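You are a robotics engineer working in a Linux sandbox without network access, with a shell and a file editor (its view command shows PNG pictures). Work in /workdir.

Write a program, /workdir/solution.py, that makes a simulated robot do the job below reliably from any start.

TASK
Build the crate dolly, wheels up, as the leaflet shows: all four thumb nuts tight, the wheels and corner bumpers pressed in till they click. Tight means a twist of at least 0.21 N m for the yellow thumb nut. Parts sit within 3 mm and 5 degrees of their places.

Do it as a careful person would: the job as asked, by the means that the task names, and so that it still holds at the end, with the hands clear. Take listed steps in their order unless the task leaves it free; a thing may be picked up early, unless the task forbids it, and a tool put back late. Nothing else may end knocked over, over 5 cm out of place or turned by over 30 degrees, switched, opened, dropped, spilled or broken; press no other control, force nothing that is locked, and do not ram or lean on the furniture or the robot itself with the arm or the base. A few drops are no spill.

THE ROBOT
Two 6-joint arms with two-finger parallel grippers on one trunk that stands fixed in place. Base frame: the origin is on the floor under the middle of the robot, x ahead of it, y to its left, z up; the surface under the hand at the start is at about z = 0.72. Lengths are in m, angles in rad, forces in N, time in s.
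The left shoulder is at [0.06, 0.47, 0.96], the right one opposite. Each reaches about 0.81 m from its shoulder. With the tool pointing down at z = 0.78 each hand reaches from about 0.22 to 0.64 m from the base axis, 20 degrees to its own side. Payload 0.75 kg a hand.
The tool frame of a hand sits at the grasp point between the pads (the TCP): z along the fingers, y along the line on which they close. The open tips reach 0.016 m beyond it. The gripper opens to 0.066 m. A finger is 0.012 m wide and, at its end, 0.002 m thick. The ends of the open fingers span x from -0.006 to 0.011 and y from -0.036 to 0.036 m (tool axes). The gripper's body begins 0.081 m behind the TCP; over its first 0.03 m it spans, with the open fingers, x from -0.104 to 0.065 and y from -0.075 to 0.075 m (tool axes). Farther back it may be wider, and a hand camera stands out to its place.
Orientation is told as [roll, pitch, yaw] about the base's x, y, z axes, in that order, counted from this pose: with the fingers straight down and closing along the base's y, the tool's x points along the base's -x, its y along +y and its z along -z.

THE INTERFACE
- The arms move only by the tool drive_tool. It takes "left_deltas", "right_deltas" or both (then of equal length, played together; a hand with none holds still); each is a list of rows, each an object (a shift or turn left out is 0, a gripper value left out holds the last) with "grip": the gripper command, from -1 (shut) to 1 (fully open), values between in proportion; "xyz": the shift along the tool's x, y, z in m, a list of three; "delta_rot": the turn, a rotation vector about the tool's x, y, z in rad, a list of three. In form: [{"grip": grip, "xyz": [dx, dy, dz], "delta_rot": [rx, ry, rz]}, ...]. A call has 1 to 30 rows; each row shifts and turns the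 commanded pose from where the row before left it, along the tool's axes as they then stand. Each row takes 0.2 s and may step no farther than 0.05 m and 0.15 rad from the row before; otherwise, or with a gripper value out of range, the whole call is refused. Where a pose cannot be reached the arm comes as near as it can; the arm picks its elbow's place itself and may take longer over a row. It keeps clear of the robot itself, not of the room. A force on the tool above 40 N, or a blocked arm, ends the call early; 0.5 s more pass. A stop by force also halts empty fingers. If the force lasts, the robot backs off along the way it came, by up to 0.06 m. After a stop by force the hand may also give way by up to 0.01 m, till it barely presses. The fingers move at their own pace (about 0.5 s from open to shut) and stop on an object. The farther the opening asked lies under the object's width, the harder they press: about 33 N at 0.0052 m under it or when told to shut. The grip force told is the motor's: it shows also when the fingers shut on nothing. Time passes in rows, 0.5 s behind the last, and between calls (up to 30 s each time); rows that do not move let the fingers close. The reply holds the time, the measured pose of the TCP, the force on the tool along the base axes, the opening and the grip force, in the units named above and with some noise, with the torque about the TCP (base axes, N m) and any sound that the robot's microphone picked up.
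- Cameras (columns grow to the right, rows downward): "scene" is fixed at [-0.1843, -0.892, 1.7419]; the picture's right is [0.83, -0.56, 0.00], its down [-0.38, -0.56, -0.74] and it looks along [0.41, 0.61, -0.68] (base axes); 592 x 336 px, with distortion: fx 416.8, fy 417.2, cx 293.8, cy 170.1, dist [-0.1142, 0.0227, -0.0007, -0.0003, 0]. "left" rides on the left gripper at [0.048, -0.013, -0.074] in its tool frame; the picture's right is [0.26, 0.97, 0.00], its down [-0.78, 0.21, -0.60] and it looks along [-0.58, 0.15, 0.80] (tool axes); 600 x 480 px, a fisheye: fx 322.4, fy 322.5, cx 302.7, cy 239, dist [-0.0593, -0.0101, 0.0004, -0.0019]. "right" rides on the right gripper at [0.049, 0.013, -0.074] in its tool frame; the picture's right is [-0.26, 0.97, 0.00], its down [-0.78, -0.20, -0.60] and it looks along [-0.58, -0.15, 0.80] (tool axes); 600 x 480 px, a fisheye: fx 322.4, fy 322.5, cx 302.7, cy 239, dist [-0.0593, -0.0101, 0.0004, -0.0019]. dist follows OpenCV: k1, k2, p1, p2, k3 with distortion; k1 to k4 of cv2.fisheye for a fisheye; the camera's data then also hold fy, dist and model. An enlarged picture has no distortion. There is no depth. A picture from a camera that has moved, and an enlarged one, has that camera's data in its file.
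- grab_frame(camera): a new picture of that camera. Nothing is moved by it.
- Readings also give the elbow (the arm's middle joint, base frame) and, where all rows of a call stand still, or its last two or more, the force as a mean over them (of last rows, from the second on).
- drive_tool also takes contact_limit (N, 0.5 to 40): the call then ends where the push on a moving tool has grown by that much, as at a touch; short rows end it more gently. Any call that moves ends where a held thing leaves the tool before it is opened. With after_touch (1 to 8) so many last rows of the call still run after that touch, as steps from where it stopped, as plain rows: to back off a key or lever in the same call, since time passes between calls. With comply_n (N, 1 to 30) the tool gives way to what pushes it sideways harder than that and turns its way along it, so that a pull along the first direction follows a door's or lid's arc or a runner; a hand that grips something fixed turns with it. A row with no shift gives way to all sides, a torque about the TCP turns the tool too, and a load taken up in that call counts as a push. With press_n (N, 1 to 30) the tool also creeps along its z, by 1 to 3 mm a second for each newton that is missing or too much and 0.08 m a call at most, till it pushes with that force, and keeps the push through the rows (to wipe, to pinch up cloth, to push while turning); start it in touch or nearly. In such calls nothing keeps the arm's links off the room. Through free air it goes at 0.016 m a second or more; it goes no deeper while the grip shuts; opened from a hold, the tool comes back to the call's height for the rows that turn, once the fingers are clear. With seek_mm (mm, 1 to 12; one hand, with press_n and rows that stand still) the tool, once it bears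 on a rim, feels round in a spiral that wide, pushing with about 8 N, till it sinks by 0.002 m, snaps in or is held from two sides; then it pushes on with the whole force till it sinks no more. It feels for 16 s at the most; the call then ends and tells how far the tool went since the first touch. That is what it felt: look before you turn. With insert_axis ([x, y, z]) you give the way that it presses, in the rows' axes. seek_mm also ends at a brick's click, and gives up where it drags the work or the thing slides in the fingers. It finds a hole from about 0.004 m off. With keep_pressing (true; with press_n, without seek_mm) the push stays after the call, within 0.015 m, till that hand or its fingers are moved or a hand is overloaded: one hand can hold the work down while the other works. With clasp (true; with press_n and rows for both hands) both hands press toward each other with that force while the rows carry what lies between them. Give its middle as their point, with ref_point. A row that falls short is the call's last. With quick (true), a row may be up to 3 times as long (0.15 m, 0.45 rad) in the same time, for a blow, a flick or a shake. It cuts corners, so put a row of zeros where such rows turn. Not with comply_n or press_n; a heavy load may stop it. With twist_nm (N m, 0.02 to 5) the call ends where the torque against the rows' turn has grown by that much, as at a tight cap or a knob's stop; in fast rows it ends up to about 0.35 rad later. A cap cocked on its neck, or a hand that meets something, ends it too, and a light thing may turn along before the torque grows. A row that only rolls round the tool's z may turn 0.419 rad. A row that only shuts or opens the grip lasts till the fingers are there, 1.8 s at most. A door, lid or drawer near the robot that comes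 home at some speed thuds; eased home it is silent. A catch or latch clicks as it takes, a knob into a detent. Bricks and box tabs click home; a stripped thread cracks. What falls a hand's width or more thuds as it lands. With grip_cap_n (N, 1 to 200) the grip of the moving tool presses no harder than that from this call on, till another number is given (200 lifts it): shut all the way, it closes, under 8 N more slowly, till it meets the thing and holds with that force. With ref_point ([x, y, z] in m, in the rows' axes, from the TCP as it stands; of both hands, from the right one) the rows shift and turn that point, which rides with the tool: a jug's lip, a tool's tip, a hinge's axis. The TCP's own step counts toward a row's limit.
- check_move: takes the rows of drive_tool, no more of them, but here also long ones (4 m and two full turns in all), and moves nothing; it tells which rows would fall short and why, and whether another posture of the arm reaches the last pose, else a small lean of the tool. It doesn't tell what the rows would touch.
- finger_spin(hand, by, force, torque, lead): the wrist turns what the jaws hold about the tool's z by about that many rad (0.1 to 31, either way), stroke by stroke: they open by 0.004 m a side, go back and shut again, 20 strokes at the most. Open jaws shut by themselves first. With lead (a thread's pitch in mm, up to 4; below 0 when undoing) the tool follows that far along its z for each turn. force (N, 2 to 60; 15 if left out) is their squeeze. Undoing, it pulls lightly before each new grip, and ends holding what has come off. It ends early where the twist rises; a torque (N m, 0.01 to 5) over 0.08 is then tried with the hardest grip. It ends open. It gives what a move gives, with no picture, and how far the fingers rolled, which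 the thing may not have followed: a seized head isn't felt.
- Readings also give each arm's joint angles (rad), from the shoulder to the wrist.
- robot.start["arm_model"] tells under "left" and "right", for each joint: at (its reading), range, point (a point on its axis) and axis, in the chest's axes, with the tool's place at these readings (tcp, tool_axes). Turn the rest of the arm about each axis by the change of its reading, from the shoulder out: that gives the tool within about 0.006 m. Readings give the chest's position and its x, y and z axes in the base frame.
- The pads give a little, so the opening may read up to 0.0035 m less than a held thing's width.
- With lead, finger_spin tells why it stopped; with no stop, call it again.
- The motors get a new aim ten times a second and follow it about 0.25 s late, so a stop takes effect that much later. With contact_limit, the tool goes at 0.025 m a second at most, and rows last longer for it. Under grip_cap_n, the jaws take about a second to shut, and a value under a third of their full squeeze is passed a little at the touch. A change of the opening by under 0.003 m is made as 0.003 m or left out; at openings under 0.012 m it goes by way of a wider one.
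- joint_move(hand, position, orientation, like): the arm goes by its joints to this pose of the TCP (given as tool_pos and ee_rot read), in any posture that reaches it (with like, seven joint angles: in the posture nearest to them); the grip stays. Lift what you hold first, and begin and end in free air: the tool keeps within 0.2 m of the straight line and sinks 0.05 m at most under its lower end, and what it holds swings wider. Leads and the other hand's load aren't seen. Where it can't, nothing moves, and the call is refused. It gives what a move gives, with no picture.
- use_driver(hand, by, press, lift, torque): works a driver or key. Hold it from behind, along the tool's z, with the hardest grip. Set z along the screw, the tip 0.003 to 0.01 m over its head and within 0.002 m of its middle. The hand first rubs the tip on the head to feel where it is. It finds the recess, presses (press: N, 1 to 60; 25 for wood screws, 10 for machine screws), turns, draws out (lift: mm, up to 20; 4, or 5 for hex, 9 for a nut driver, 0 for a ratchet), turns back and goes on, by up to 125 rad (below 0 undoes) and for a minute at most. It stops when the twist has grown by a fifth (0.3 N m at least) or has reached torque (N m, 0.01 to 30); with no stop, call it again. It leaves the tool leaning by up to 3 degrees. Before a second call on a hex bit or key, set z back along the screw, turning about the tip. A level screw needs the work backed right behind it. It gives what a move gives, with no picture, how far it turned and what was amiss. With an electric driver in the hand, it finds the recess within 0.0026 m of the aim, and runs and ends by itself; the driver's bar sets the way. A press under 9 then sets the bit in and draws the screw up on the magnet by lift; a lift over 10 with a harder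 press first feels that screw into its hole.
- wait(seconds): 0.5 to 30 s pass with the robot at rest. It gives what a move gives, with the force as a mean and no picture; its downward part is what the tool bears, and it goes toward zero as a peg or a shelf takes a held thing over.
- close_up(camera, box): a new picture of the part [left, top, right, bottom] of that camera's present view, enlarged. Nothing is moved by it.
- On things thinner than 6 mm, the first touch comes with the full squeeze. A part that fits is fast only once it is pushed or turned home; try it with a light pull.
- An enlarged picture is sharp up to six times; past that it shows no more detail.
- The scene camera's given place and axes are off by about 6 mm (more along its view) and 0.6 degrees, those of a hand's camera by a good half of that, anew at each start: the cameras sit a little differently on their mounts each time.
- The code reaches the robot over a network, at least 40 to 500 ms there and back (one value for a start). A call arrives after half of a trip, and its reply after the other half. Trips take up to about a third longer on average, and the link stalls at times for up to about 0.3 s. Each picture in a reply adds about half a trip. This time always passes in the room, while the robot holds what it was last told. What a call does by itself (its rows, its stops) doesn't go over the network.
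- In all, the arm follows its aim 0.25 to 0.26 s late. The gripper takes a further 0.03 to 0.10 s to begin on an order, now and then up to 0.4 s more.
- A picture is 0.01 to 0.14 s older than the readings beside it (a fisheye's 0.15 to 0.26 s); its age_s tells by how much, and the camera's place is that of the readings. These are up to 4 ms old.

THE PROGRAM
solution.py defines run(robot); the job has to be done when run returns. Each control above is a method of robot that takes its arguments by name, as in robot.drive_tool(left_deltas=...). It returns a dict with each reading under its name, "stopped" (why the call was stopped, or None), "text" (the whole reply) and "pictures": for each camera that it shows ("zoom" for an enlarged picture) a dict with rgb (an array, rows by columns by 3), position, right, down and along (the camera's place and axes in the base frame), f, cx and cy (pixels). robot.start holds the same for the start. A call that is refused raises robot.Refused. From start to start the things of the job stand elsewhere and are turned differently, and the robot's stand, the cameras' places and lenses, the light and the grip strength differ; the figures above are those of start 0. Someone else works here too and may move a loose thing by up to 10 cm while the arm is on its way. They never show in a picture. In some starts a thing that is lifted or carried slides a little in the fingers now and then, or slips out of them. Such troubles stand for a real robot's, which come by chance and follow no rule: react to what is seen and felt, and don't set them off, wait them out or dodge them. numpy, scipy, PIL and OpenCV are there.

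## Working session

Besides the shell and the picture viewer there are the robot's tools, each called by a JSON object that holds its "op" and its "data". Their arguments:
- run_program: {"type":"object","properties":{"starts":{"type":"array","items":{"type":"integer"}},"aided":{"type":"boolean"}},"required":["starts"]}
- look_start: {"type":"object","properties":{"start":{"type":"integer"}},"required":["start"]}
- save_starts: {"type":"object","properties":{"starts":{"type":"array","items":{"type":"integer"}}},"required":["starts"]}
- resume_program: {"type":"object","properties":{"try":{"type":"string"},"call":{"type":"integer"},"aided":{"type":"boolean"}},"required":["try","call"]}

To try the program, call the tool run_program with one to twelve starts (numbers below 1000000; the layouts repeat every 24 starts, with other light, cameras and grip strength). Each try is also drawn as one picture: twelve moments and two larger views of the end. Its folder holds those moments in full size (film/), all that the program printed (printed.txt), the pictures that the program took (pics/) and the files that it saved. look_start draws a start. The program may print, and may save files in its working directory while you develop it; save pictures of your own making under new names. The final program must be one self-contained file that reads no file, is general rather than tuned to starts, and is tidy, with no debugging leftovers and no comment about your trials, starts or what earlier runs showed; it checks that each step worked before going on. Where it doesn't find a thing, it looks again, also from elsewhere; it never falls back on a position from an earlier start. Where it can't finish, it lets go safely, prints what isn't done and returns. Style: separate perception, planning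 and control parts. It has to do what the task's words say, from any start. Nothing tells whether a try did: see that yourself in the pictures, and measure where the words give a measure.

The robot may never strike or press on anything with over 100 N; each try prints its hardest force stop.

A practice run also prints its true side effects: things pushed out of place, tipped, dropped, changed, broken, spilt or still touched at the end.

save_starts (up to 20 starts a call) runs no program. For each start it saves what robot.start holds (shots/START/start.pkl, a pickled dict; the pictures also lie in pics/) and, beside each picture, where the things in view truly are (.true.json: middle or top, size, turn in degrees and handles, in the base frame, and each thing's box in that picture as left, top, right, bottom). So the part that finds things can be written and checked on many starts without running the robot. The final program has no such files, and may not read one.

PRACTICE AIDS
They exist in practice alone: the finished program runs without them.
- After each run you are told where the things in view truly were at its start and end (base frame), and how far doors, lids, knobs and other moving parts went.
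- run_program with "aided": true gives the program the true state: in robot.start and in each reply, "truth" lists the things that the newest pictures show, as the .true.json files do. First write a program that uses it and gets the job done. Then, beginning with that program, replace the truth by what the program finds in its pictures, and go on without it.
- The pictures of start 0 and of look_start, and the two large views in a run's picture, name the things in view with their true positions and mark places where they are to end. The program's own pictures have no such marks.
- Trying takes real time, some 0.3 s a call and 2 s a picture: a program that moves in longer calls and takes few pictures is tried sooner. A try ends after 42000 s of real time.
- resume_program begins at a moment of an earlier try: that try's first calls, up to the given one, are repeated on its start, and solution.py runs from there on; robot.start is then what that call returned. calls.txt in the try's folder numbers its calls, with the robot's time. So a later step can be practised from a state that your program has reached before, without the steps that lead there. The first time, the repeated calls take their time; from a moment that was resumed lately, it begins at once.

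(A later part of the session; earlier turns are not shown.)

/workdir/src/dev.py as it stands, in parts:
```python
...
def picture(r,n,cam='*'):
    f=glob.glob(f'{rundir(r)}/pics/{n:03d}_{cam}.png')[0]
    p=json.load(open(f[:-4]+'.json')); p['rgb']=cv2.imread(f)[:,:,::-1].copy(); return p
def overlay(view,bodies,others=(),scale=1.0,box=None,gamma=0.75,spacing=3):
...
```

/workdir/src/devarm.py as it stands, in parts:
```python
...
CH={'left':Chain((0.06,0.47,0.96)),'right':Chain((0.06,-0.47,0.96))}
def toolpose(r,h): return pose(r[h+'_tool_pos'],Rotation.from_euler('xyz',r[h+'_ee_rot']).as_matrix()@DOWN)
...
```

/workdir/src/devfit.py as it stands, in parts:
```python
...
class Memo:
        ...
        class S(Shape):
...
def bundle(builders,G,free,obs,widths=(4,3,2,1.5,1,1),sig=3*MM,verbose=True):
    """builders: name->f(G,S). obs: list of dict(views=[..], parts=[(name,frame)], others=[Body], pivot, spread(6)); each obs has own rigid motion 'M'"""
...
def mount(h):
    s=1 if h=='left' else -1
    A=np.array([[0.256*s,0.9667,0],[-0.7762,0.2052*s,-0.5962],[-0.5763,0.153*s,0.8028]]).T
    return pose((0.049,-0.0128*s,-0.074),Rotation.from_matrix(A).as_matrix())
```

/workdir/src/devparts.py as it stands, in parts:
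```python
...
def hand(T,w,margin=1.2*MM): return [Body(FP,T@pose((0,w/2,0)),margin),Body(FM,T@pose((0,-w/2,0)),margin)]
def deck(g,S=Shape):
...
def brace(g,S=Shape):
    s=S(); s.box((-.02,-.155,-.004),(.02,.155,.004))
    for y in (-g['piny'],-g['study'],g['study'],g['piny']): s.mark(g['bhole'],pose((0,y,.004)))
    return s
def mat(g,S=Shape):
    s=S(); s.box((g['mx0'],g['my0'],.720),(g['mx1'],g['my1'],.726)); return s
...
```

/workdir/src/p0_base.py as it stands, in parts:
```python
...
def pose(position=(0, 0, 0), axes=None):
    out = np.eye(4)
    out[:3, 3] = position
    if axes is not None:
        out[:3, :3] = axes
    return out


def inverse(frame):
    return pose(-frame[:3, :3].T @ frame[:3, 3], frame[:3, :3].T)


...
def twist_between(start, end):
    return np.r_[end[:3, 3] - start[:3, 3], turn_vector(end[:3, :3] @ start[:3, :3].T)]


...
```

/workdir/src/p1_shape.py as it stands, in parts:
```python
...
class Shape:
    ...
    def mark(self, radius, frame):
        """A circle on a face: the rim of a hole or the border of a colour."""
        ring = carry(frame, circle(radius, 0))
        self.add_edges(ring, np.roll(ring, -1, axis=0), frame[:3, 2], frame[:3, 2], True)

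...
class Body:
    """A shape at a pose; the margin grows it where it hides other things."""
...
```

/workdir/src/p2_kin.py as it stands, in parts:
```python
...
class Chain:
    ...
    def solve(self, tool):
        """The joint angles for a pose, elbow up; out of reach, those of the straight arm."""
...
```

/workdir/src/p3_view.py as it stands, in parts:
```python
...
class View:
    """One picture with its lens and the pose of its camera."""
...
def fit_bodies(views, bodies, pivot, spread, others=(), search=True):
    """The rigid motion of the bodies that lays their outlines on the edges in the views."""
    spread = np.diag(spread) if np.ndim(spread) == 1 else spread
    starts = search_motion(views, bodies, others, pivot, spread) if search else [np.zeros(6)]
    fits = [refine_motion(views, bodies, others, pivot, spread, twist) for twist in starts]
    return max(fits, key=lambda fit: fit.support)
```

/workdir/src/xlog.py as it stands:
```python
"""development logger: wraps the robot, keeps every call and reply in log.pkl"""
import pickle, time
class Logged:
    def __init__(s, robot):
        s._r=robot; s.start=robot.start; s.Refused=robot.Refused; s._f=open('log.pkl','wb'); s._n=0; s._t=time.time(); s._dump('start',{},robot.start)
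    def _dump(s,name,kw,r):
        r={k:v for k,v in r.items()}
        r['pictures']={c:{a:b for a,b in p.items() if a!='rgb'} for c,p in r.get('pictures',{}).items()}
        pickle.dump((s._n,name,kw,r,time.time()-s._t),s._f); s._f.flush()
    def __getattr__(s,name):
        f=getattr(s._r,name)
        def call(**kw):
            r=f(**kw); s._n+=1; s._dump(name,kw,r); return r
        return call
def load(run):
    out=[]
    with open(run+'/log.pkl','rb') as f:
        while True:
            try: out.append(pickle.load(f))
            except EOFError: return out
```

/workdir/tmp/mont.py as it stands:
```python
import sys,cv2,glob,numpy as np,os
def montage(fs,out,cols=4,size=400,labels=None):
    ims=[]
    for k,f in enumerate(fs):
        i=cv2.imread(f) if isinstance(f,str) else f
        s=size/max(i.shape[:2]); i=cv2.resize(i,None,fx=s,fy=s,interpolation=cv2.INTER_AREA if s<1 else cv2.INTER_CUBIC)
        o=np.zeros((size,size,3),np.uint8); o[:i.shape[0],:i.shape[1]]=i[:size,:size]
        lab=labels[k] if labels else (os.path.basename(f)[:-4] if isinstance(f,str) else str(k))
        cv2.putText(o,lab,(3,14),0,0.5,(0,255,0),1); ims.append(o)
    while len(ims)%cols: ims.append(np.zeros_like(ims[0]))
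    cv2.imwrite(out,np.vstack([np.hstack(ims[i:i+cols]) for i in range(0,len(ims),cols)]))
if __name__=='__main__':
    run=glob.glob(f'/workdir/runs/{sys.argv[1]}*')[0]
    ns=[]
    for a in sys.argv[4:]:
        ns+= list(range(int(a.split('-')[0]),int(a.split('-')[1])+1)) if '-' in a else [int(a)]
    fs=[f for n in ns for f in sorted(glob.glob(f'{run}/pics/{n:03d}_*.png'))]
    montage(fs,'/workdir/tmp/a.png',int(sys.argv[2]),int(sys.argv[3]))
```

View /workdir/tmp/a.png

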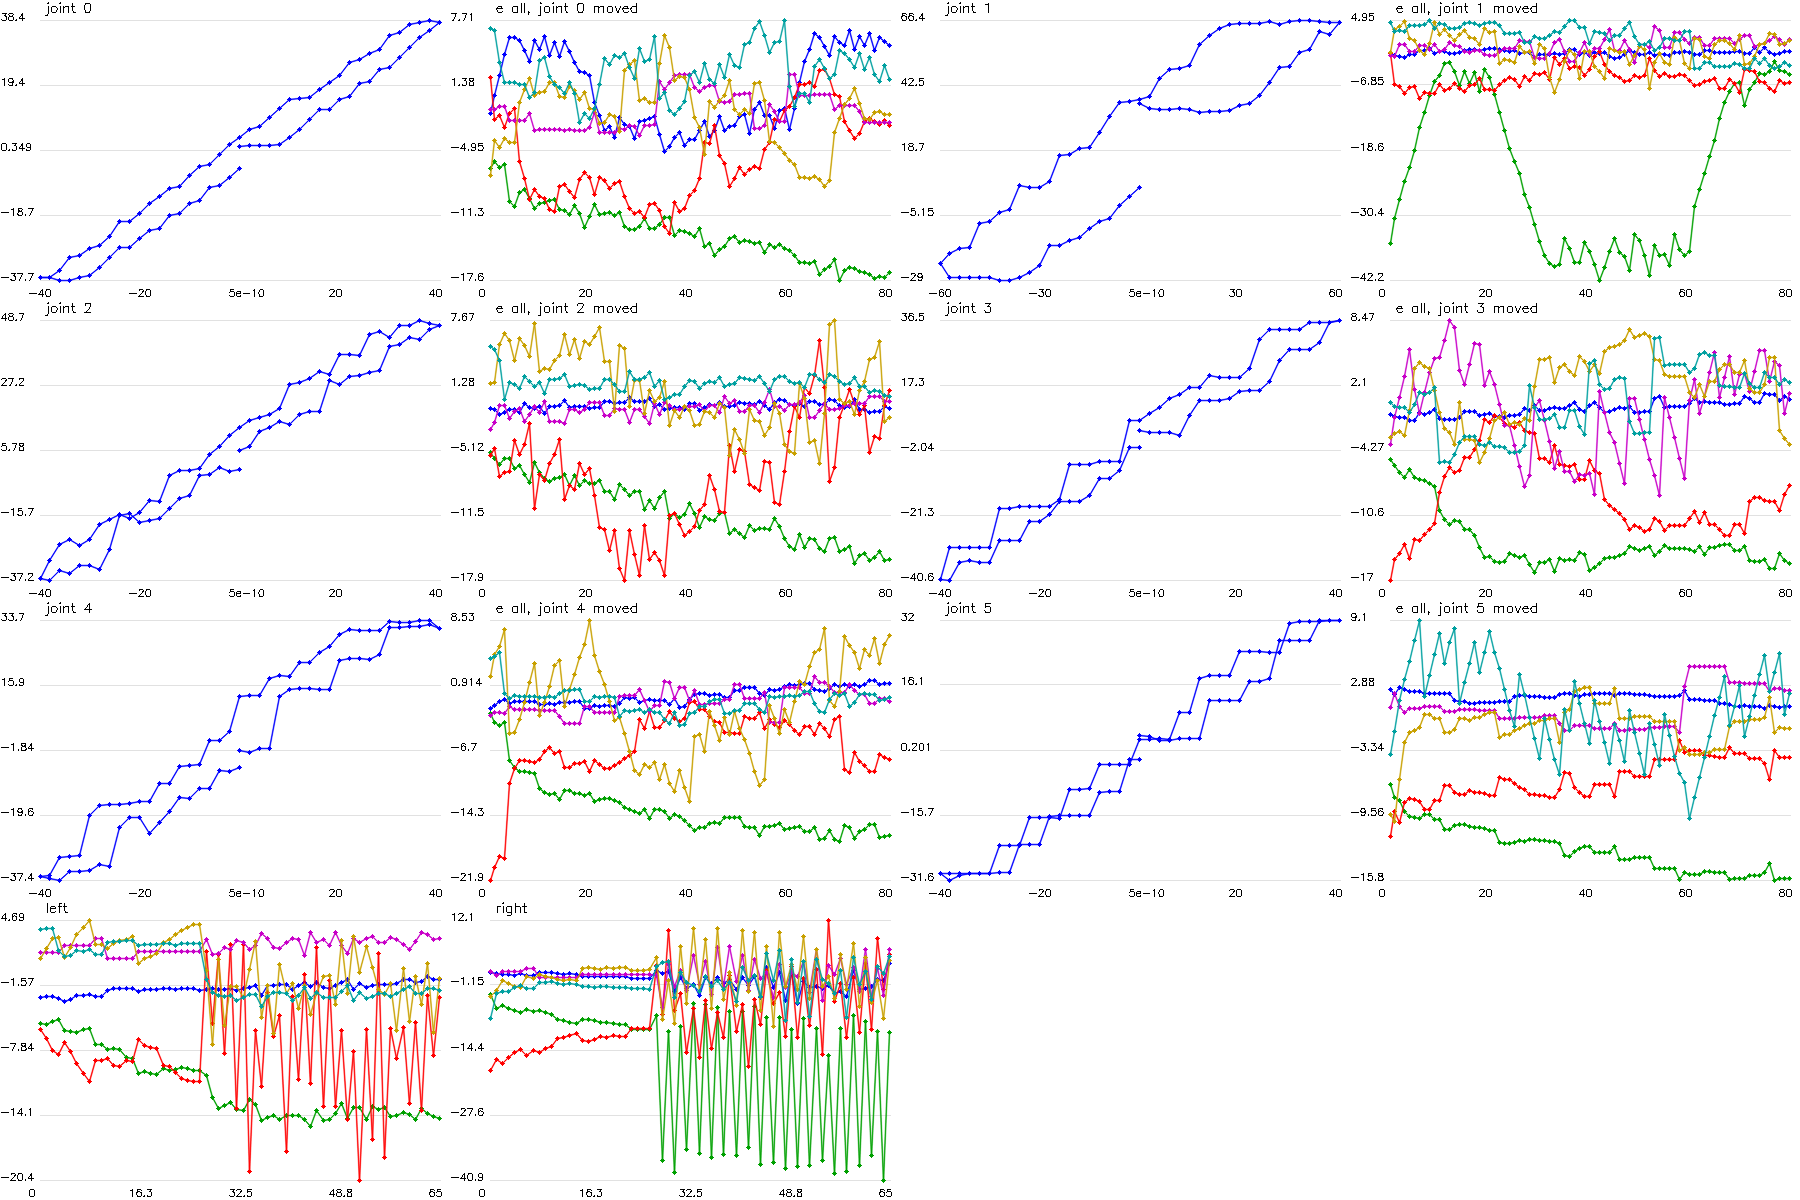

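```bash
cd /workdir; ls runs/009_start10/pics | head -8; python3 - <<'E'
import sys,glob; sys.path.insert(0,'/workdir/tmp')
from mont import montage
fs=sorted(glob.glob('/workdir/runs/009_start10/pics/*_left.png'))[1:9]+sorted(glob.glob('/workdir/runs/009_start10/pics/*_right.png'))[1:9]
montage(fs,'/workdir/tmp/a.png',4,480)
E
```

```text
000_left.json
000_left.png
000_right.json
000_right.png
000_scene.json
000_scene.png
005_left.json
005_left.png
```

View /workdir/tmp/a.png

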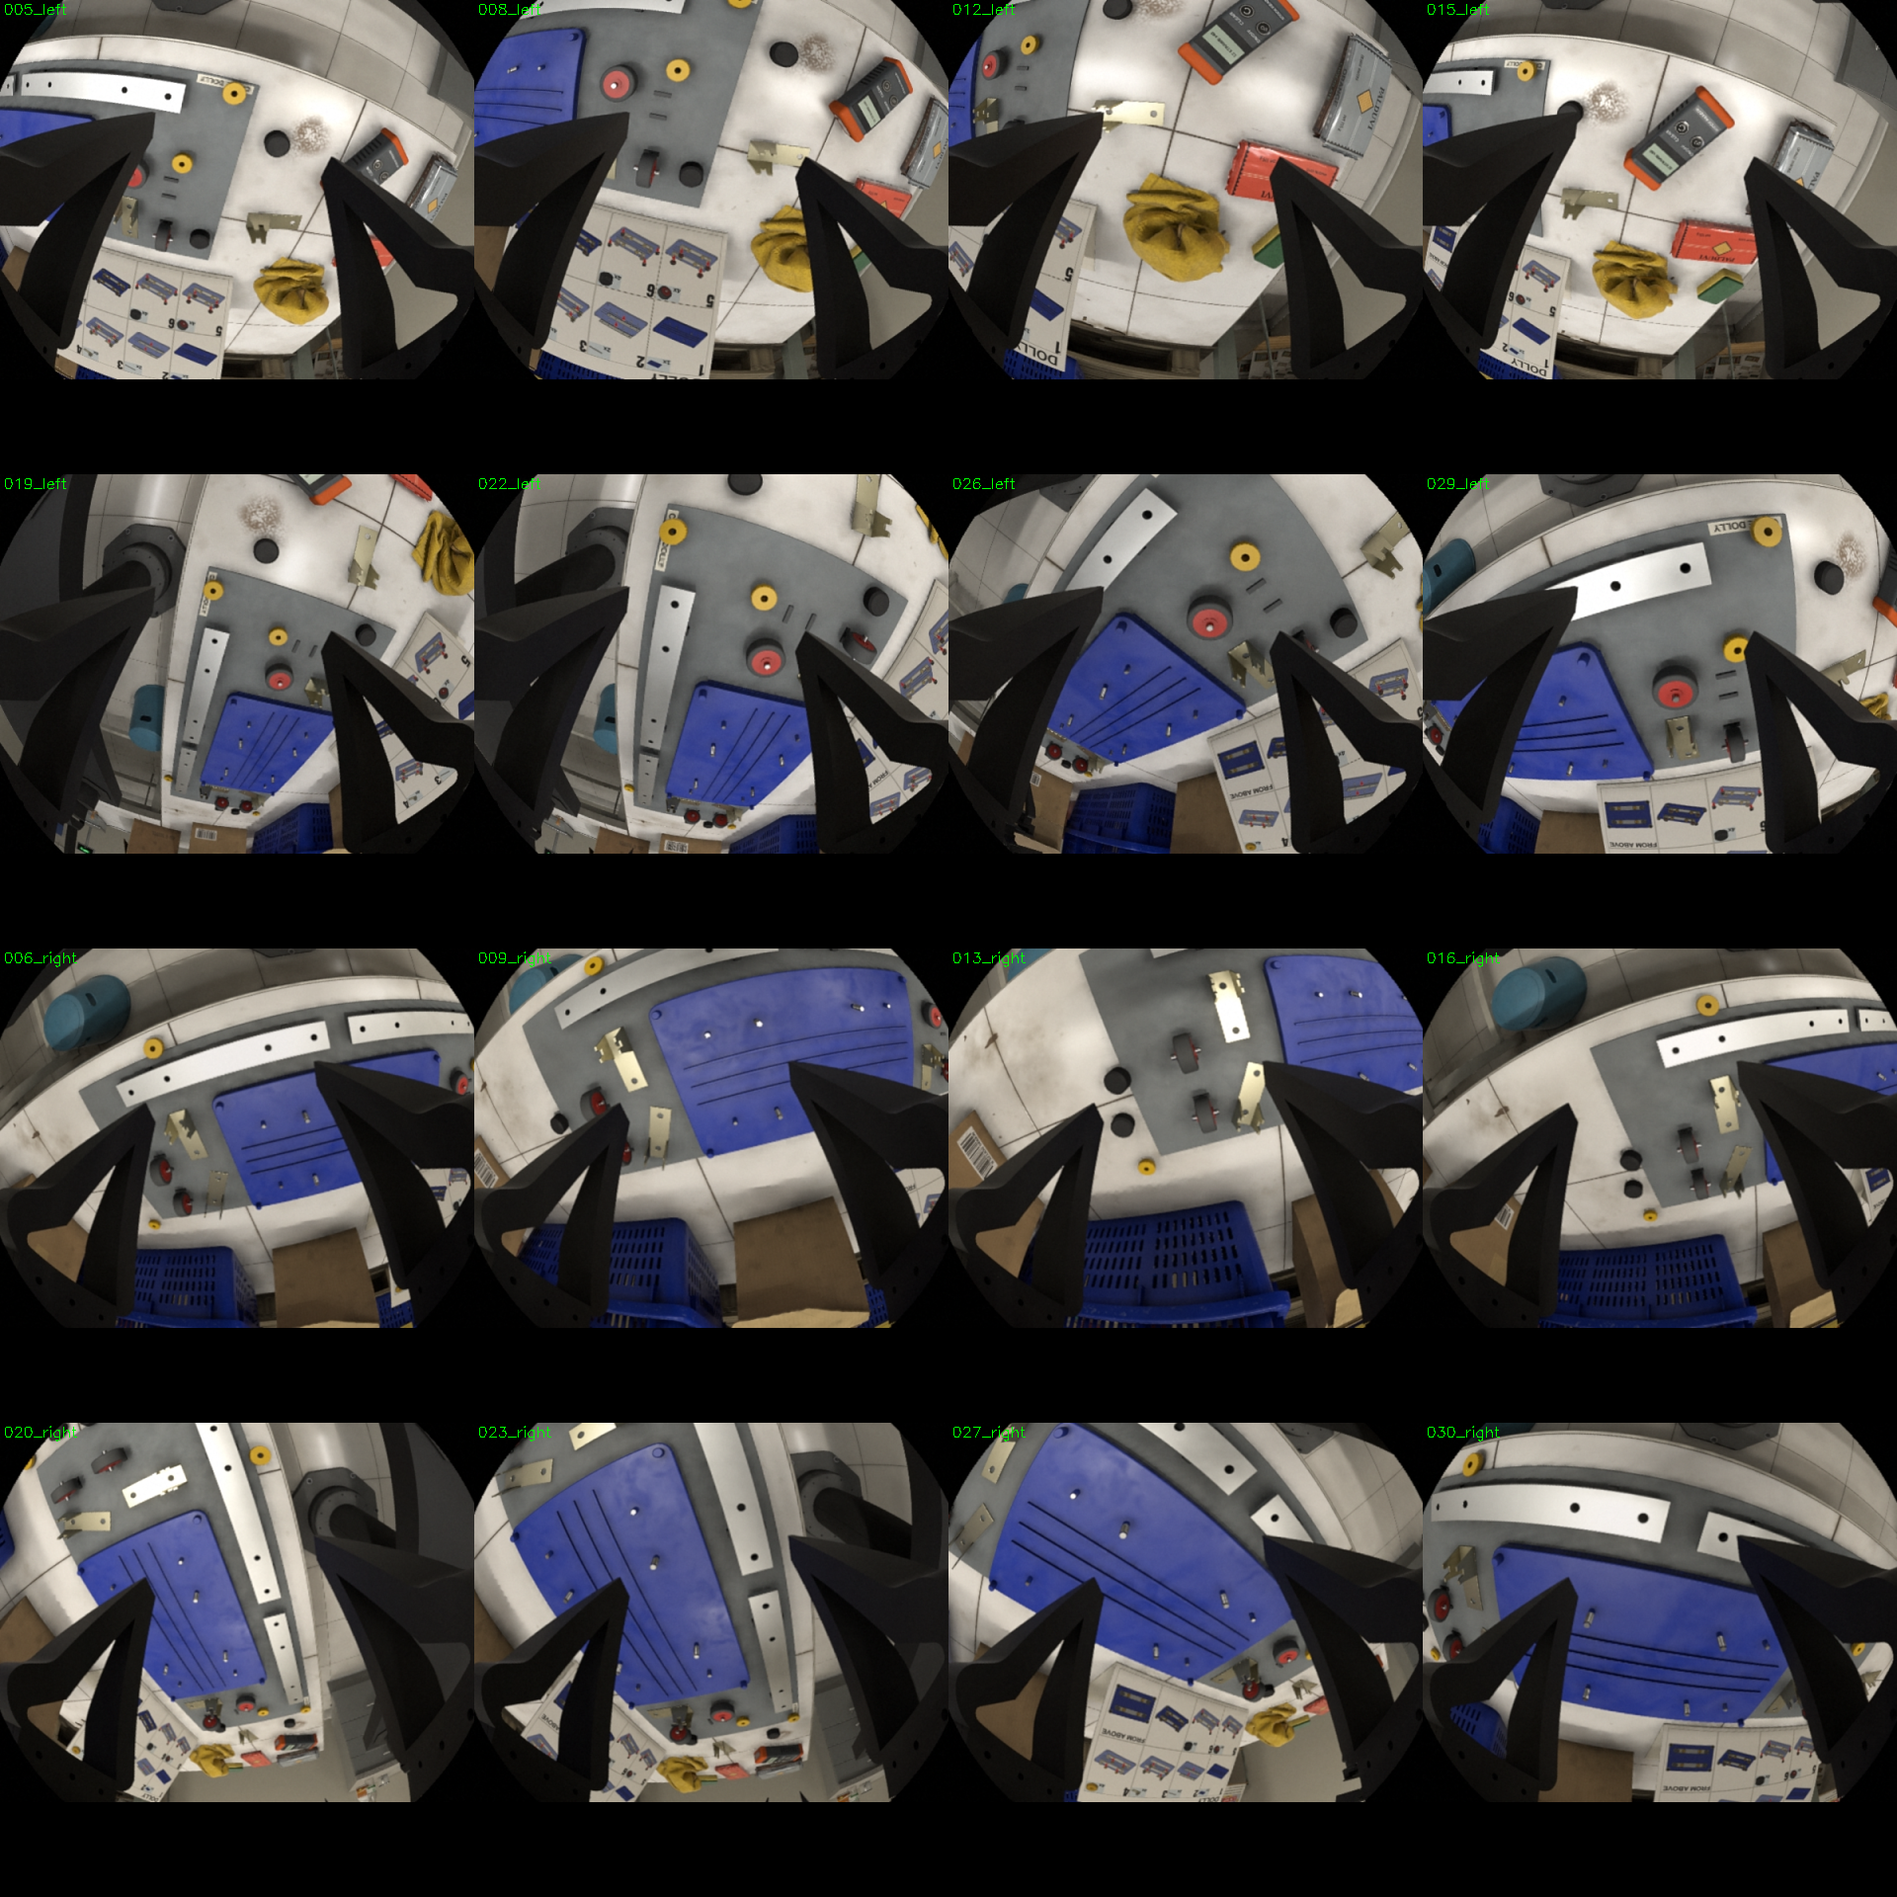

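```bash
cd /workdir; cat > tmp/c1.py <<'E'
import sys,pickle,time; sys.path.insert(0,'/workdir/src')
from devparts import *
from xlog import load
np.set_printoptions(precision=1,suppress=True,linewidth=200)
G=pickle.load(open('/workdir/tmp/G3.pkl','rb')); G=G if isinstance(G,dict) else G[0]
print({k:round(v*1000,1) for k,v in G.items()})
OFF={0:(0,0),5:(.1,.05),10:(.1,-.1),22:(.05,-.05)}
shapes={'deck':deck(G),'brace':brace(G),'mat':mat(G)}
obs=[]
for st,o in OFF.items():
    O=pose((*o,0)); parts=[('deck',O),('brace',O@pose((.307,.142,.74))),('brace',O@pose((.307,-.202,.74))),('mat',O)]
    for h in ('left','right'):
        fs=sorted(glob.glob(f'/workdir/runs/009_start{st}/pics/*_{h}.png'))[1:]
        ns=[int(f.split('/')[-1][:3]) for f in fs]
        vs=[View(picture(f'009_start{st}',n)) for n in ns]
        cals=[]
        for v in vs[:4]:
            T=v.frame@inverse(mount(h)); f=fit_bodies([v],hand(T,.0659,-.3*MM),v.eye,np.array([.003]*3+[.004]*3)); cals.append((f.support,inverse(T)@f.motion@T)); v._maps={}
        cal=max(cals,key=lambda c:c[0])[1]
        print(st,h,[(round(s,2),(c[:3,3]*1000).round(1).tolist()) for s,c in cals])
        for k,v in enumerate(vs):
            T=v.frame@inverse(mount(h)); v.blockers=hand(T@cal,.0659,3*MM)
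            f=fit_bodies([v],[Body(shapes[n],F) for n,F in parts],v.eye,np.array([.008]*3+[.025]*3)); v._maps={}
            obs.append(dict(st=st,h=h,k=k,n=ns[k],cal=cal,M=f.motion,support=f.support,count=f.count,cov=f.covariance,cam=v.frame))
        print('  ',' '.join('%.2f'%o['support'] for o in obs[-16:]))
pickle.dump(obs,open('/workdir/tmp/c1.pkl','wb'))
E
time python3 tmp/c1.py
```

```text
{'X': np.float64(481.1), 'Y': np.float64(-30.0), 'Z': 740.3, 'hx': np.float64(124.7), 'hy': np.float64(200.2), 'r': np.float64(16.3), 'c': np.float64(1.3), 't': np.float64(10.7), 'ribx': np.float64(27.9), 'ribw': np.float64(1.0), 'ribl': np.float64(180.3), 'ribh': np.float64(4.0), 'row': np.float64(65.9), 'studr': np.float64(3.8), 'studh': np.float64(26.0), 'studc': np.float64(0.7), 'study': np.float64(72.4), 'pinr': np.float64(3.7), 'pinh': np.float64(12.4), 'pinc': np.float64(1.1), 'piny': np.float64(135.4), 'pegr': np.float64(5.7), 'pegh': np.float64(12.8), 'pegc': np.float64(1.2), 'pegx': np.float64(111.9), 'pegy': np.float64(187.4), 'bhole': np.float64(4.1), 'mx0': np.float64(269.6), 'mx1': np.float64(614.8), 'my0': np.float64(-456.1), 'my1': np.float64(389.1), 'bx': 307.0, 'by1': 142.0, 'by2': -202.0, 'bz': 744.0, 'bw': 20.0, 'bl': 155.0, 'h1': 72.0, 'h2': 135.4, 'mz': 726.0}
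0 left [(0.86, [-0.6, -0.6, -0.2]), (0.89, [-0.5, -0.6, -0.3]), (0.89, [-0.6, -0.6, -0.2]), (0.88, [-0.6, -0.6, -0.2])]
   0.78 0.59 0.70 0.68 0.52 0.50 0.61 0.58 0.52 0.54 0.43 0.45 0.57 0.67 0.57 0.70
0 right [(0.9, [4.3, 1.7, -0.7]), (0.93, [4.3, 1.7, -0.7]), (0.9, [4.2, 1.8, -0.7]), (0.89, [4.3, 1.7, -0.7])]
   0.59 0.48 0.63 0.56 0.54 0.53 0.67 0.51 0.53 0.52 0.48 0.46 0.60 0.69 0.57 0.69
5 left [(0.9, [-3.1, 2.5, -0.4]), (0.92, [-3.1, 2.5, -0.5]), (0.91, [-3.1, 2.5, -0.3]), (0.87, [-3.1, 2.5, -0.3])]
   0.62 0.70 0.71 0.66 0.69 0.72 0.68 0.63 0.63 0.55 0.64 0.67 0.64 0.78 0.68 0.61
5 right [(0.92, [-7.6, -4.8, 4.0]), (0.93, [-7.6, -4.8, 4.1]), (0.92, [-7.6, -4.8, 4.1]), (0.94, [-7.6, -4.8, 4.2])]
   0.65 0.68 0.81 0.60 0.66 0.68 0.70 0.60 0.62 0.62 0.64 0.66 0.69 0.74 0.65 0.57
10 left [(0.89, [5.5, -0.9, -9.7]), (0.92, [5.5, -0.9, -9.7]), (0.93, [5.4, -1.0, -9.7]), (0.9, [5.5, -1.0, -9.7])]
   0.77 0.76 0.76 0.67 0.67 0.67 0.68 0.61 0.81 0.72 0.56 0.59 0.65 0.70 0.77 0.77
10 right [(0.91, [4.4, -1.7, -5.8]), (0.85, [4.5, -1.7, -5.8]), (0.87, [4.5, -1.7, -5.9]), (0.88, [4.5, -1.7, -5.9])]
   0.66 0.66 0.72 0.67 0.72 0.73 0.62 0.60 0.66 0.55 0.63 0.66 0.63 0.75 0.65 0.62
22 left [(0.93, [-3.1, 0.8, 3.0]), (0.93, [-3.1, 0.7, 3.0]), (0.9, [-3.1, 0.7, 3.0]), (0.9, [-3.2, 0.7, 3.0])]
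   0.71 0.75 0.61 0.66 0.61 0.58 0.66 0.74 0.62 0.66 0.47 0.62 0.61 0.71 0.65 0.73
22 right [(0.92, [2.2, 1.6, -3.1]), (0.94, [2.2, 1.6, -3.1]), (0.93, [2.2, 1.6, -3.1]), (0.9, [2.2, 1.6, -3.1])]
   0.71 0.64 0.72 0.67 0.63 0.68 0.64 0.66 0.60 0.62 0.55 0.64 0.62 0.67 0.60 0.66
real	0m29.978s
user	0m56.309s
sys	0m0.385s
```

```bash
cd /workdir; cat > tmp/c2.py <<'E'
import sys,pickle,time; sys.path.insert(0,'/workdir/src')
from devparts import *
from devarm import CH
np.set_printoptions(precision=1,suppress=True,linewidth=200)
obs=pickle.load(open('/workdir/tmp/c1.pkl','rb'))
for st in (0,10):
  L=pickle.load(open(f'/workdir/runs/009_start{st}/raw.pkl','rb'))
  for h in ('left','right'):
    print(st,h)
    for o in obs:
        if o['st']!=st or o['h']!=h: continue
        Tr=toolpose(L[2+o['k']][1],h)
        Tc=o['cam']@inverse(mount(h))
        Tt=inverse(o['M'])@Tc@o['cal']
        q=CH[h].solve(Tc); 
        print(o['k'],'%.2f'%o['support'],'mount',twist_between(np.eye(4),inverse(Tr)@Tc)*1000,'q',q,'dq',(CH[h].solve(Tt)-q)*1000,'err',twist_between(Tc,Tt)*1000)
E
python3 tmp/c2.py
```

```text
0 left
0 0.78 mount [-0.  -0.  -0.1  0.3 -1.1 -0.2] q [-0.6  0.1  1.7  0.   1.4 -0.6] dq [ 13.5  -0.6  -0.1 -21.4  10.3  12.5] err [ -1.1   1.8   0.4 -11.7  20.2   5.5]
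1 0.59 mount [-0.6 -0.5 -0.4 -0.4 -2.4  0.6] q [-0.5  0.5  1.1  0.   1.6 -0.5] dq [ -0.3  15.1 -25.7 -11.5  25.9  -2.8] err [-0.6 -2.4  0.4 -3.3 18.7  2.6]
2 0.70 mount [ 0.2 -0.4 -0.1  0.3 -0.5  1.1] q [-0.   0.4  1.3  0.   1.5 -0. ] dq [  2.3 -10.3  -7.9 -21.8  22.9  -7. ] err [ -3.2  -3.1   7.2 -21.3   5.6  11.2]
3 0.68 mount [ 1.  -0.2  0.6 -0.8 -0.  -0.1] q [-0.1 -0.2  2.   0.   1.3 -0.1] dq [  4.3   3.6 -11.8 -27.2  15.    1.6] err [  0.1  -4.    2.4 -26.    8.3   9.1]
4 0.52 mount [-1.  -0.3 -0.4 -1.3 -1.6  0.3] q [-0.3  0.1  1.6  0.   1.5  1.2] dq [ 13.9  21.6 -31.  -33.8  30.9  13. ] err [  1.9  -2.2   1.2 -25.8  30.6   3.8]
5 0.50 mount [-0.8 -0.5  0.  -1.2 -0.4 -1.1] q [-0.5  0.3  1.5 -0.   1.3  1.1] dq [ 15.8  16.2 -33.6 -30.8  40.3  17.8] err [  1.4   0.3   2.7 -15.7  34.7   5.4]
6 0.61 mount [-0.5 -0.5 -0.1  1.1 -1.4 -4.2] q [-0.6  0.4  1.6 -0.1  1.1  0.5] dq [ 17.5  13.2 -27.8 -28.8  36.9  19.4] err [  2.4   1.9   1.9 -10.9  31.    4.7]
7 0.58 mount [-0.6 -0.5 -0.2 -1.4  1.4 -3.3] q [-0.8  0.5  1.5  0.   1.2 -0.2] dq [ 25.5  10.5 -18.2 -33.9  27.9  30.2] err [  3.2   4.3   0.4 -10.5  36.5   7. ]
8 0.52 mount [ 0.1 -0.4 -0.2 -0.4 -0.5 -0.8] q [-0.7  0.5  1.4  0.   1.2 -0.7] dq [ 18.    9.7 -14.9 -22.8  23.5  14.5] err [ 2.2  3.7 -0.3 -4.4 28.1 11. ]
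9 0.54 mount [-0.6 -0.6 -0.1  0.2 -1.4 -0.1] q [-0.5  0.5  1.4 -0.   0.8  0. ] dq [-10.2  -5.7  27.7  29.2 -29.9 -42.9] err [ -2.8  -0.2  -4.4   5.  -11.9  18.3]
10 0.43 mount [-0.8 -0.2  0.1  1.2  0.2  0.6] q [-0.5  0.6  1.2 -0.   1.3  1.5] dq [ 10.3 -13.7  13.5 -25.3   4.9   9.8] err [ -3.    2.2   3.3 -18.9  16.6   6.7]
11 0.45 mount [-1.  -0.   0.   0.4 -0.5  1.8] q [-0.6  0.5  1.4 -0.   1.3  2.4] dq [ 14.   10.7 -19.1 -28.1  33.1  11.5] err [-0.7  1.8  0.6 -9.  35.7 10.7]
12 0.57 mount [-0.6 -0.3 -0.  -0.2  0.9 -0.4] q [-0.7  0.3  1.8  0.3  0.9  0.7] dq [ 13.8   6.  -13.8 -30.2  26.1  16.1] err [ 0.2  3.3 -0.5 -0.7 28.9 19. ]
13 0.67 mount [-0.6 -1.2  0.4  3.8 -0.1 -1.8] q [-0.5  0.4  1.5 -0.3  1.3  0.3] dq [ 21.9  16.5 -29.  -28.3  35.4  14.3] err [  4.4   2.1   3.  -21.1  29.    6.8]
14 0.57 mount [-0.5  0.1 -0.1 -1.  -0.6  0.1] q [-0.6  0.4  1.5 -0.   1.2 -1.3] dq [ 21.1   8.6 -12.2 -26.8  24.2  17.2] err [ 1.4  4.3 -0.2 -8.8 31.6 12.8]
15 0.70 mount [ 0.2 -0.2  0.1 -0.4  1.  -0.9] q [-0.7  0.4  1.6 -0.2  1.4 -0.6] dq [ 21.2   5.5  -9.7 -24.8  20.1  18.1] err [  2.    2.8   1.8 -14.8  27.3  10.4]
0 right
0 0.59 mount [ 0.2  0.1 -0.3 -0.7 -1.9  0.4] q [0.6 0.1 1.7 0.  1.4 0.6] dq [ -1.8  10.  -11.1   6.5   8.4  18.1] err [  0.9   1.4  -0.5   0.4   9.5 -21.2]
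1 0.48 mount [-0.7  0.4 -1.3 -2.1 -1.9  0.3] q [ 0.5  0.5  1.1 -0.   1.6  0.5] dq [ -2.   16.9 -40.9   6.7  33.9  12.5] err [  1.7   1.3   4.    1.3  11.8 -14.4]
2 0.63 mount [-0.1 -0.  -0.4 -1.8 -0.2 -1.1] q [ 0.   0.4  1.3 -0.   1.5  0. ] dq [-18.9 -11.5 -20.7  21.3  31.7  -1.5] err [ -1.9  -4.5  11.6  21.3   0.3 -18.9]
3 0.56 mount [ 0.8  0.5  0.5  0.5  0.9 -0.2] q [ 0.1 -0.2  2.  -0.   1.4  0.1] dq [-19.5 -16.1  21.5  15.2 -19.   -1.1] err [ -2.4  -3.   -1.4  15.5 -12.7 -22.2]
4 0.54 mount [-0.4  0.8 -1.2 -1.1  0.6 -0.9] q [ 0.3  0.1  1.6  0.   1.5 -1.2] dq [ -5.   10.4 -16.4  19.2  10.8   9.2] err [  1.6   2.6   1.   16.4  10.6 -16. ]
5 0.53 mount [-0.5  0.3 -0.3 -0.1  0.  -1.4] q [ 0.5  0.3  1.5 -0.   1.3 -1.1] dq [ -7.3  10.6 -17.3  17.7  13.5   6.9] err [  1.6   1.2   0.3  11.4  14.2 -18.8]
6 0.67 mount [-0.1  0.4  0.2  1.  -3.4  4.4] q [ 0.6  0.4  1.6  0.1  1.1 -0.5] dq [-14.9  13.8 -17.8  25.3  14.5  -0.8] err [  3.3  -0.9  -1.   14.9  21.5 -21.6]
7 0.51 mount [ 0.3  0.2 -0.7 -0.8 -0.8 -0.3] q [0.8 0.5 1.5 0.  1.2 0.2] dq [-10.1  11.7 -13.9  15.3  10.7   9.2] err [  2.3  -0.3  -1.5   4.5  15.9 -24.8]
8 0.53 mount [-0.3 -0.3 -0.6 -0.5  0.3 -0.6] q [ 0.7  0.5  1.4 -0.   1.2  0.7] dq [-10.5  13.4 -16.9  15.4  13.2   7.7] err [  2.5  -0.6  -1.6   4.3  16.9 -23.4]
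9 0.52 mount [-0.3  0.  -0.7  0.7 -1.6 -1.1] q [ 0.5  0.5  1.4  0.   0.8 -0. ] dq [  8.  -18.5  42.8 -21.9 -45.   40.4] err [ -3.5  -0.4  -1.5   6.4 -20.1 -21.1]
10 0.48 mount [-0.5  1.1 -0.5 -1.1 -0.8 -0.3] q [ 0.5  0.6  1.2  0.   1.3 -1.5] dq [ -6.6  -8.4  19.4  18.2 -13.6   8.5] err [ -1.8  -0.9  -1.3  16.1   6.9 -20. ]
11 0.46 mount [-0.9  0.3 -0.2  0.5 -1.1 -0.1] q [ 0.6  0.5  1.4 -0.   1.3 -2.4] dq [ -6.8  12.5 -23.9  12.2  25.    5.7] err [  1.5   0.    1.    1.7  17.7 -16.1]
12 0.60 mount [ 0.3  1.1 -0.2 -0.7  0.7  0.1] q [ 0.7  0.3  1.8 -0.3  0.9 -0.7] dq [-18.7   3.1  -0.3  27.5   1.9  -9.8] err [  1.6  -4.4  -2.4  11.8  19.7 -22.7]
13 0.69 mount [-0.4  1.1 -0.1 -2.7 -1.   0.4] q [ 0.5  0.4  1.5  0.4  1.3 -0.3] dq [-15.7  14.  -18.3  22.3  15.1   6.4] err [  4.2  -0.8   0.4  13.9  21.1 -24.6]
14 0.57 mount [-0.2 -0.7 -0.5  1.6 -1.3 -0.1] q [ 0.6  0.4  1.5 -0.   1.2  1.3] dq [ -4.3  11.4 -17.3   6.8  14.7  13.9] err [  1.8   0.5  -0.2  -0.3  10.7 -20.6]
15 0.69 mount [ 0.6 -0.3 -0.5 -0.8  0.1 -0.6] q [0.7 0.4 1.6 0.2 1.4 0.6] dq [-10.3  16.6 -22.   14.3  17.4  10.7] err [  3.2   1.   -0.2   1.1  18.  -23.4]
10 left
0 0.77 mount [-0.3 -0.4 -0.2  0.4 -0.7  0.3] q [-0.6  0.1  1.7  0.   1.4 -0.6] dq [ 27.7  -6.3  15.3 -28.3   4.   31.6] err [ -1.3   6.7  -2.  -15.9  26.8   2.1]
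1 0.76 mount [-1.6 -0.8 -0.3 -0.8  0.3  1.1] q [-0.5  0.5  1.1  0.   1.6 -0.5] dq [  8.5   7.5 -13.1 -17.2  24.7  10.3] err [-1.5  1.6  0.3 -7.1 24.9 -1.7]
2 0.76 mount [-0.5 -0.5 -0.1 -0.4 -0.8  1.9] q [-0.   0.4  1.3  0.   1.5 -0.1] dq [  7.1 -20.9   2.2 -14.7  24.4  -9.4] err [ -6.    0.6   9.1 -14.    6.4  17.7]
3 0.67 mount [ 0.1 -0.4  0.2 -1.4  0.8  1.7] q [-0.1 -0.2  2.   0.   1.3 -0.1] dq [ -7.2 -17.6  -2.8  -8.   29.8 -13. ] err [-6.1 -3.3  6.2 -6.7 10.   7.6]
4 0.67 mount [-1.  -0.2 -0.1  0.9 -0.4  1.1] q [-0.3  0.1  1.6  0.   1.5  1.2] dq [ 14.   21.7 -33.1 -25.8  41.3  15.6] err [  0.8  -0.1   1.8 -15.6  36.4   0.4]
5 0.67 mount [-1.1  0.3  0.1 -0.4 -0.2  1.5] q [-0.5  0.3  1.5  0.   1.3  1.1] dq [ 12.2  17.7 -33.7 -24.4  45.3  13.8] err [ 0.4  0.5  2.1 -6.8 37.3  4.3]
6 0.68 mount [-0.6 -0.6  0.2  1.9  0.8  0.8] q [-0.6  0.4  1.6 -0.1  1.1  0.5] dq [ 13.4  16.  -31.7 -23.6  44.6  13.8] err [ 1.2  1.3  1.4 -3.9 35.   3.5]
7 0.61 mount [-1.1 -0.3  0.1 -2.9  1.  -0.1] q [-0.8  0.5  1.5  0.   1.2 -0.2] dq [ 17.5  11.4 -21.1 -21.5  36.8  20.6] err [ 1.6  4.   0.8  2.9 33.9  4.4]
8 0.81 mount [-1.6 -1.6 -0.7  3.2 -5.9 -5.2] q [-0.7  0.5  1.4  0.   1.2 -0.7] dq [ 22.9   2.1  -8.4 -28.7  27.5  27.3] err [ 1.3  6.1  1.6 -7.4 34.   4.7]
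9 0.72 mount [-1.5 -1.7  0.3  4.4 -4.9  2.3] q [-0.5  0.5  1.4 -0.   0.8  0. ] dq [  6.3   7.2 -20.9 -11.3  35.7  -1.1] err [ 0.   2.   0.7  0.6 24.8 10.7]
10 0.56 mount [-0.1 -0.2 -0.3  4.8  3.2  3.3] q [-0.6  0.6  1.2  0.   1.3  1.5] dq [ 14.    9.2 -22.1 -27.3  36.3  16.1] err [ -0.6   2.5   1.9 -11.3  33.8   4.1]
11 0.59 mount [-0.8 -0.3 -0.1  1.7 -0.9  3.6] q [-0.6  0.5  1.4  0.   1.3  2.4] dq [ 18.3   2.4  -9.1 -30.6  29.5  21.5] err [ -1.2   4.1   1.8 -12.5  35.5   5.8]
12 0.65 mount [-0.5  0.2 -0.4 -1.3 -0.3  2.5] q [-0.7  0.3  1.8  0.3  0.9  0.7] dq [ 22.4  12.3 -20.2 -37.8  31.4  33. ] err [ 2.2  5.2 -1.8  3.  37.1 15.9]
13 0.70 mount [-1.  -0.8 -0.1  1.   0.6  0.3] q [-0.5  0.4  1.5 -0.3  1.3  0.3] dq [ 16.5  18.1 -29.9 -24.   42.2  13. ] err [  2.2   1.3   2.5 -14.6  34.3  -1. ]
14 0.77 mount [-0.3 -0.7 -0.1 -1.4 -2.3  0.9] q [-0.6  0.4  1.5 -0.   1.2 -1.3] dq [ 19.3   4.5 -12.2 -23.3  31.3  24.1] err [ 0.3  5.   1.6 -4.6 32.2  2.8]
15 0.77 mount [-0.3 -0.5  0.1 -1.2 -0.4  1.7] q [-0.7  0.4  1.6 -0.2  1.4 -0.6] dq [ 25.8   2.3  -7.1 -26.   28.   29.8] err [  1.3   5.3   2.9 -15.3  34.2   3. ]
10 right
0 0.66 mount [-0.4 -0.  -0.4 -2.4 -0.9  1.4] q [ 0.6  0.1  1.7 -0.   1.4  0.6] dq [-13.3  19.2 -26.5  19.2  31.3  24.9] err [  1.8  -0.1   0.7   0.7  30.3 -41.8]
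1 0.66 mount [-1.4  0.1 -0.9 -1.  -2.3  1.5] q [ 0.5  0.5  1.1 -0.   1.6  0.5] dq [-12.7  38.  -63.5  22.3  53.4  24.7] err [  3.8  -0.1   0.4   7.1  34.7 -37. ]
2 0.72 mount [-0.4 -0.3 -0.2 -0.5 -0.7 -0.6] q [0.  0.4 1.3 0.  1.5 0. ] dq [ -9.7  19.8 -40.   12.8  40.9  27.4] err [  1.5  -1.9   2.8  10.8  21.3 -38. ]
3 0.67 mount [ 0.6 -0.5 -0.3 -1.1  0.1  0.6] q [ 0.1 -0.2  2.   0.   1.4  0.1] dq [-46.4   8.6 -18.4  31.7  28.4 -15.9] err [  0.1  -7.8   2.9  30.5  19.8 -37.4]
4 0.72 mount [-0.  -0.3 -0.5 -0.3 -0.2 -2.5] q [ 0.3  0.1  1.6  0.   1.5 -1.2] dq [-12.9  15.3 -18.7  26.6  27.2  21.7] err [ -0.2   0.4  -0.   17.2  30.9 -37.1]
5 0.73 mount [-0.7 -0.5 -0.4  0.6 -2.2  0.7] q [ 0.5  0.3  1.5  0.   1.3 -1.1] dq [-16.9  17.6 -27.7  29.4  37.1  17.1] err [  0.9  -1.4   0.4  11.3  37.4 -41. ]
6 0.62 mount [-0.2  0.7  0.5 -2.8 -4.2  4.4] q [ 0.6  0.4  1.6  0.1  1.1 -0.5] dq [-16.6  14.9 -23.1  30.4  32.7  16.4] err [  1.5  -1.6  -0.2  13.2  38.9 -40.2]
7 0.60 mount [-0.3 -0.8 -0.3  0.9  3.7  4.3] q [0.8 0.5 1.5 0.  1.2 0.2] dq [-15.3  14.2 -23.8  23.8  31.8  19.5] err [  1.8  -1.8   0.2   0.7  31.2 -43. ]
8 0.66 mount [-0.9 -0.2 -0.4 -0.4 -1.   1.1] q [ 0.7  0.5  1.4 -0.   1.2  0.7] dq [-17.4  13.7 -24.9  24.   33.8  17.7] err [  2.3  -2.9   0.6   1.7  31.8 -42.7]
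9 0.55 mount [-1.  -0.1 -0.6 -0.8 -1.7  2. ] q [ 0.5  0.5  1.4  0.   0.8 -0. ] dq [-17.4  19.4 -33.8  36.5  40.5  10. ] err [  3.1  -3.1  -1.6  21.5  41.3 -38.3]
10 0.63 mount [-0.1  0.3 -0.8 -0.4 -1.4  0.8] q [ 0.5  0.6  1.2  0.   1.3 -1.5] dq [-14.9  23.6 -44.2  27.8  52.2  18.9] err [  1.2  -1.8   0.9   6.3  41.1 -39.5]
11 0.66 mount [-0.6  0.5 -0.7  0.2 -0.3 -4.6] q [ 0.6  0.5  1.4  0.   1.3 -2.4] dq [-14.3  11.7 -24.6  23.7  41.1  21.5] err [ -0.2  -2.7   1.7   1.8  35.8 -42.5]
12 0.63 mount [ 0.3 -0.1 -0.3 -0.2 -0.2  0. ] q [ 0.7  0.3  1.8 -0.3  0.9 -0.7] dq [-18.9  11.2 -19.4  37.5  28.6   4.8] err [  1.6  -3.7  -1.4  10.6  34.1 -47.6]
13 0.75 mount [-0.5  0.2 -0.5 -2.3 -1.1  1.1] q [ 0.5  0.4  1.5  0.4  1.3 -0.3] dq [-13.5  18.4 -31.1  22.7  38.9  29.1] err [  2.4  -0.1   2.5   4.8  40.7 -35.8]
14 0.65 mount [-0.7 -0.3 -0.2  0.4 -0.7  2.8] q [0.6 0.4 1.5 0.  1.2 1.3] dq [ -9.5  21.2 -35.6  12.   43.2  30.5] err [  2.   -0.9   0.7  -8.8  29.7 -43.7]
15 0.62 mount [ 0.1 -0.4  0.2 -2.2  1.8 -1.2] q [0.7 0.4 1.6 0.2 1.4 0.6] dq [-18.   16.2 -26.3  20.1  36.1  21.4] err [  2.8  -1.7   2.   -5.3  32.5 -40.8]
```

```bash
cd /workdir; cat > tmp/c3.py <<'E'
import sys,pickle,time; sys.path.insert(0,'/workdir/src')
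from devparts import *
cv2.setNumThreads(1)
np.set_printoptions(precision=1,suppress=True,linewidth=200)
G=pickle.load(open('/workdir/tmp/G3.pkl','rb')); G=G if isinstance(G,dict) else G[0]
obs=pickle.load(open('/workdir/tmp/c1.pkl','rb'))
OFF={0:(0,0),5:(.1,.05),10:(.1,-.1),22:(.05,-.05)}
def brace2(g,S=Shape):
    s=S(); s.box((-g['bw'],-g['bl'],-.004),(g['bw'],g['bl'],.004))
    for y in (-g['h2'],-g['h1'],g['h1'],g['h2']): s.mark(g['bhole'],pose((0,y,.004)))
    return s
def mat2(g,S=Shape):
    s=S(); s.box((g['mx0'],g['my0'],.720),(g['mx1'],g['my1'],g['mz'])); return s
O2=[]
for o in obs:
    if o['st']==0 or o['k']%2 and o['st']==22: continue
    O=pose((*OFF[o['st']],0)); parts=[('deck',O),('brace',O@pose((.307,.142,.74))),('brace',O@pose((.307,-.202,.74))),('mat',O)]
    v=View(picture(f"009_start{o['st']}",o['n'])); T=v.frame@inverse(mount(o['h'])); v.blockers=hand(T@o['cal'],.0659,3*MM)
    O2.append(dict(views=[v],parts=parts,pivot=v.eye.copy(),spread=[.03]*3+[.08]*3,M=o['M'],o=o))
G=bundle(dict(deck=deck,brace=brace2,mat=mat2),G,['X','Y','Z','hx','hy','mx0','mx1','my0','my1','bw','bl','h1','h2','row','study','piny','ribx','t','pegx','pegy'],O2,widths=(4,2,1.5,1),sig=5*MM)
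pickle.dump(G,open('/workdir/tmp/G4.pkl','wb'))
montage([overlay(o['views'][0],o['bodies'],scale=1.5) for o in (O2[0],O2[9],O2[34],O2[35],O2[52],O2[56])],'/workdir/tmp/a.png',3,660)
E
export OPENBLAS_NUM_THREADS=1; time python3 tmp/c3.py
```

```text
X=481.19(0.04) Y=-30.06(0.04) Z=742.18(0.06) hx=124.26(0.04) hy=199.94(0.04) mx0=269.47(0.02) mx1=612.91(0.12) my0=-449.78(0.12) my1=390.06(0.09) bw=19.83(0.01) bl=155.02(0.04) h1=72.06(0.05) h2=135.07(0.06) row=65.27(0.04) study=72.09(0.05) piny=135.12(0.06) ribx=28.07(0.02) t=15.38(0.10) pegx=111.13(0.06) pegy=187.04(0.05)
support 0.54 0.50 0.45 0.51 0.50 0.38 0.51 0.46 0.56 0.44 0.49 0.42 0.47 0.35 0.44 0.45 rms 0.3032625966186254
real	0m33.612s
user	0m29.472s
sys	0m3.970s
```

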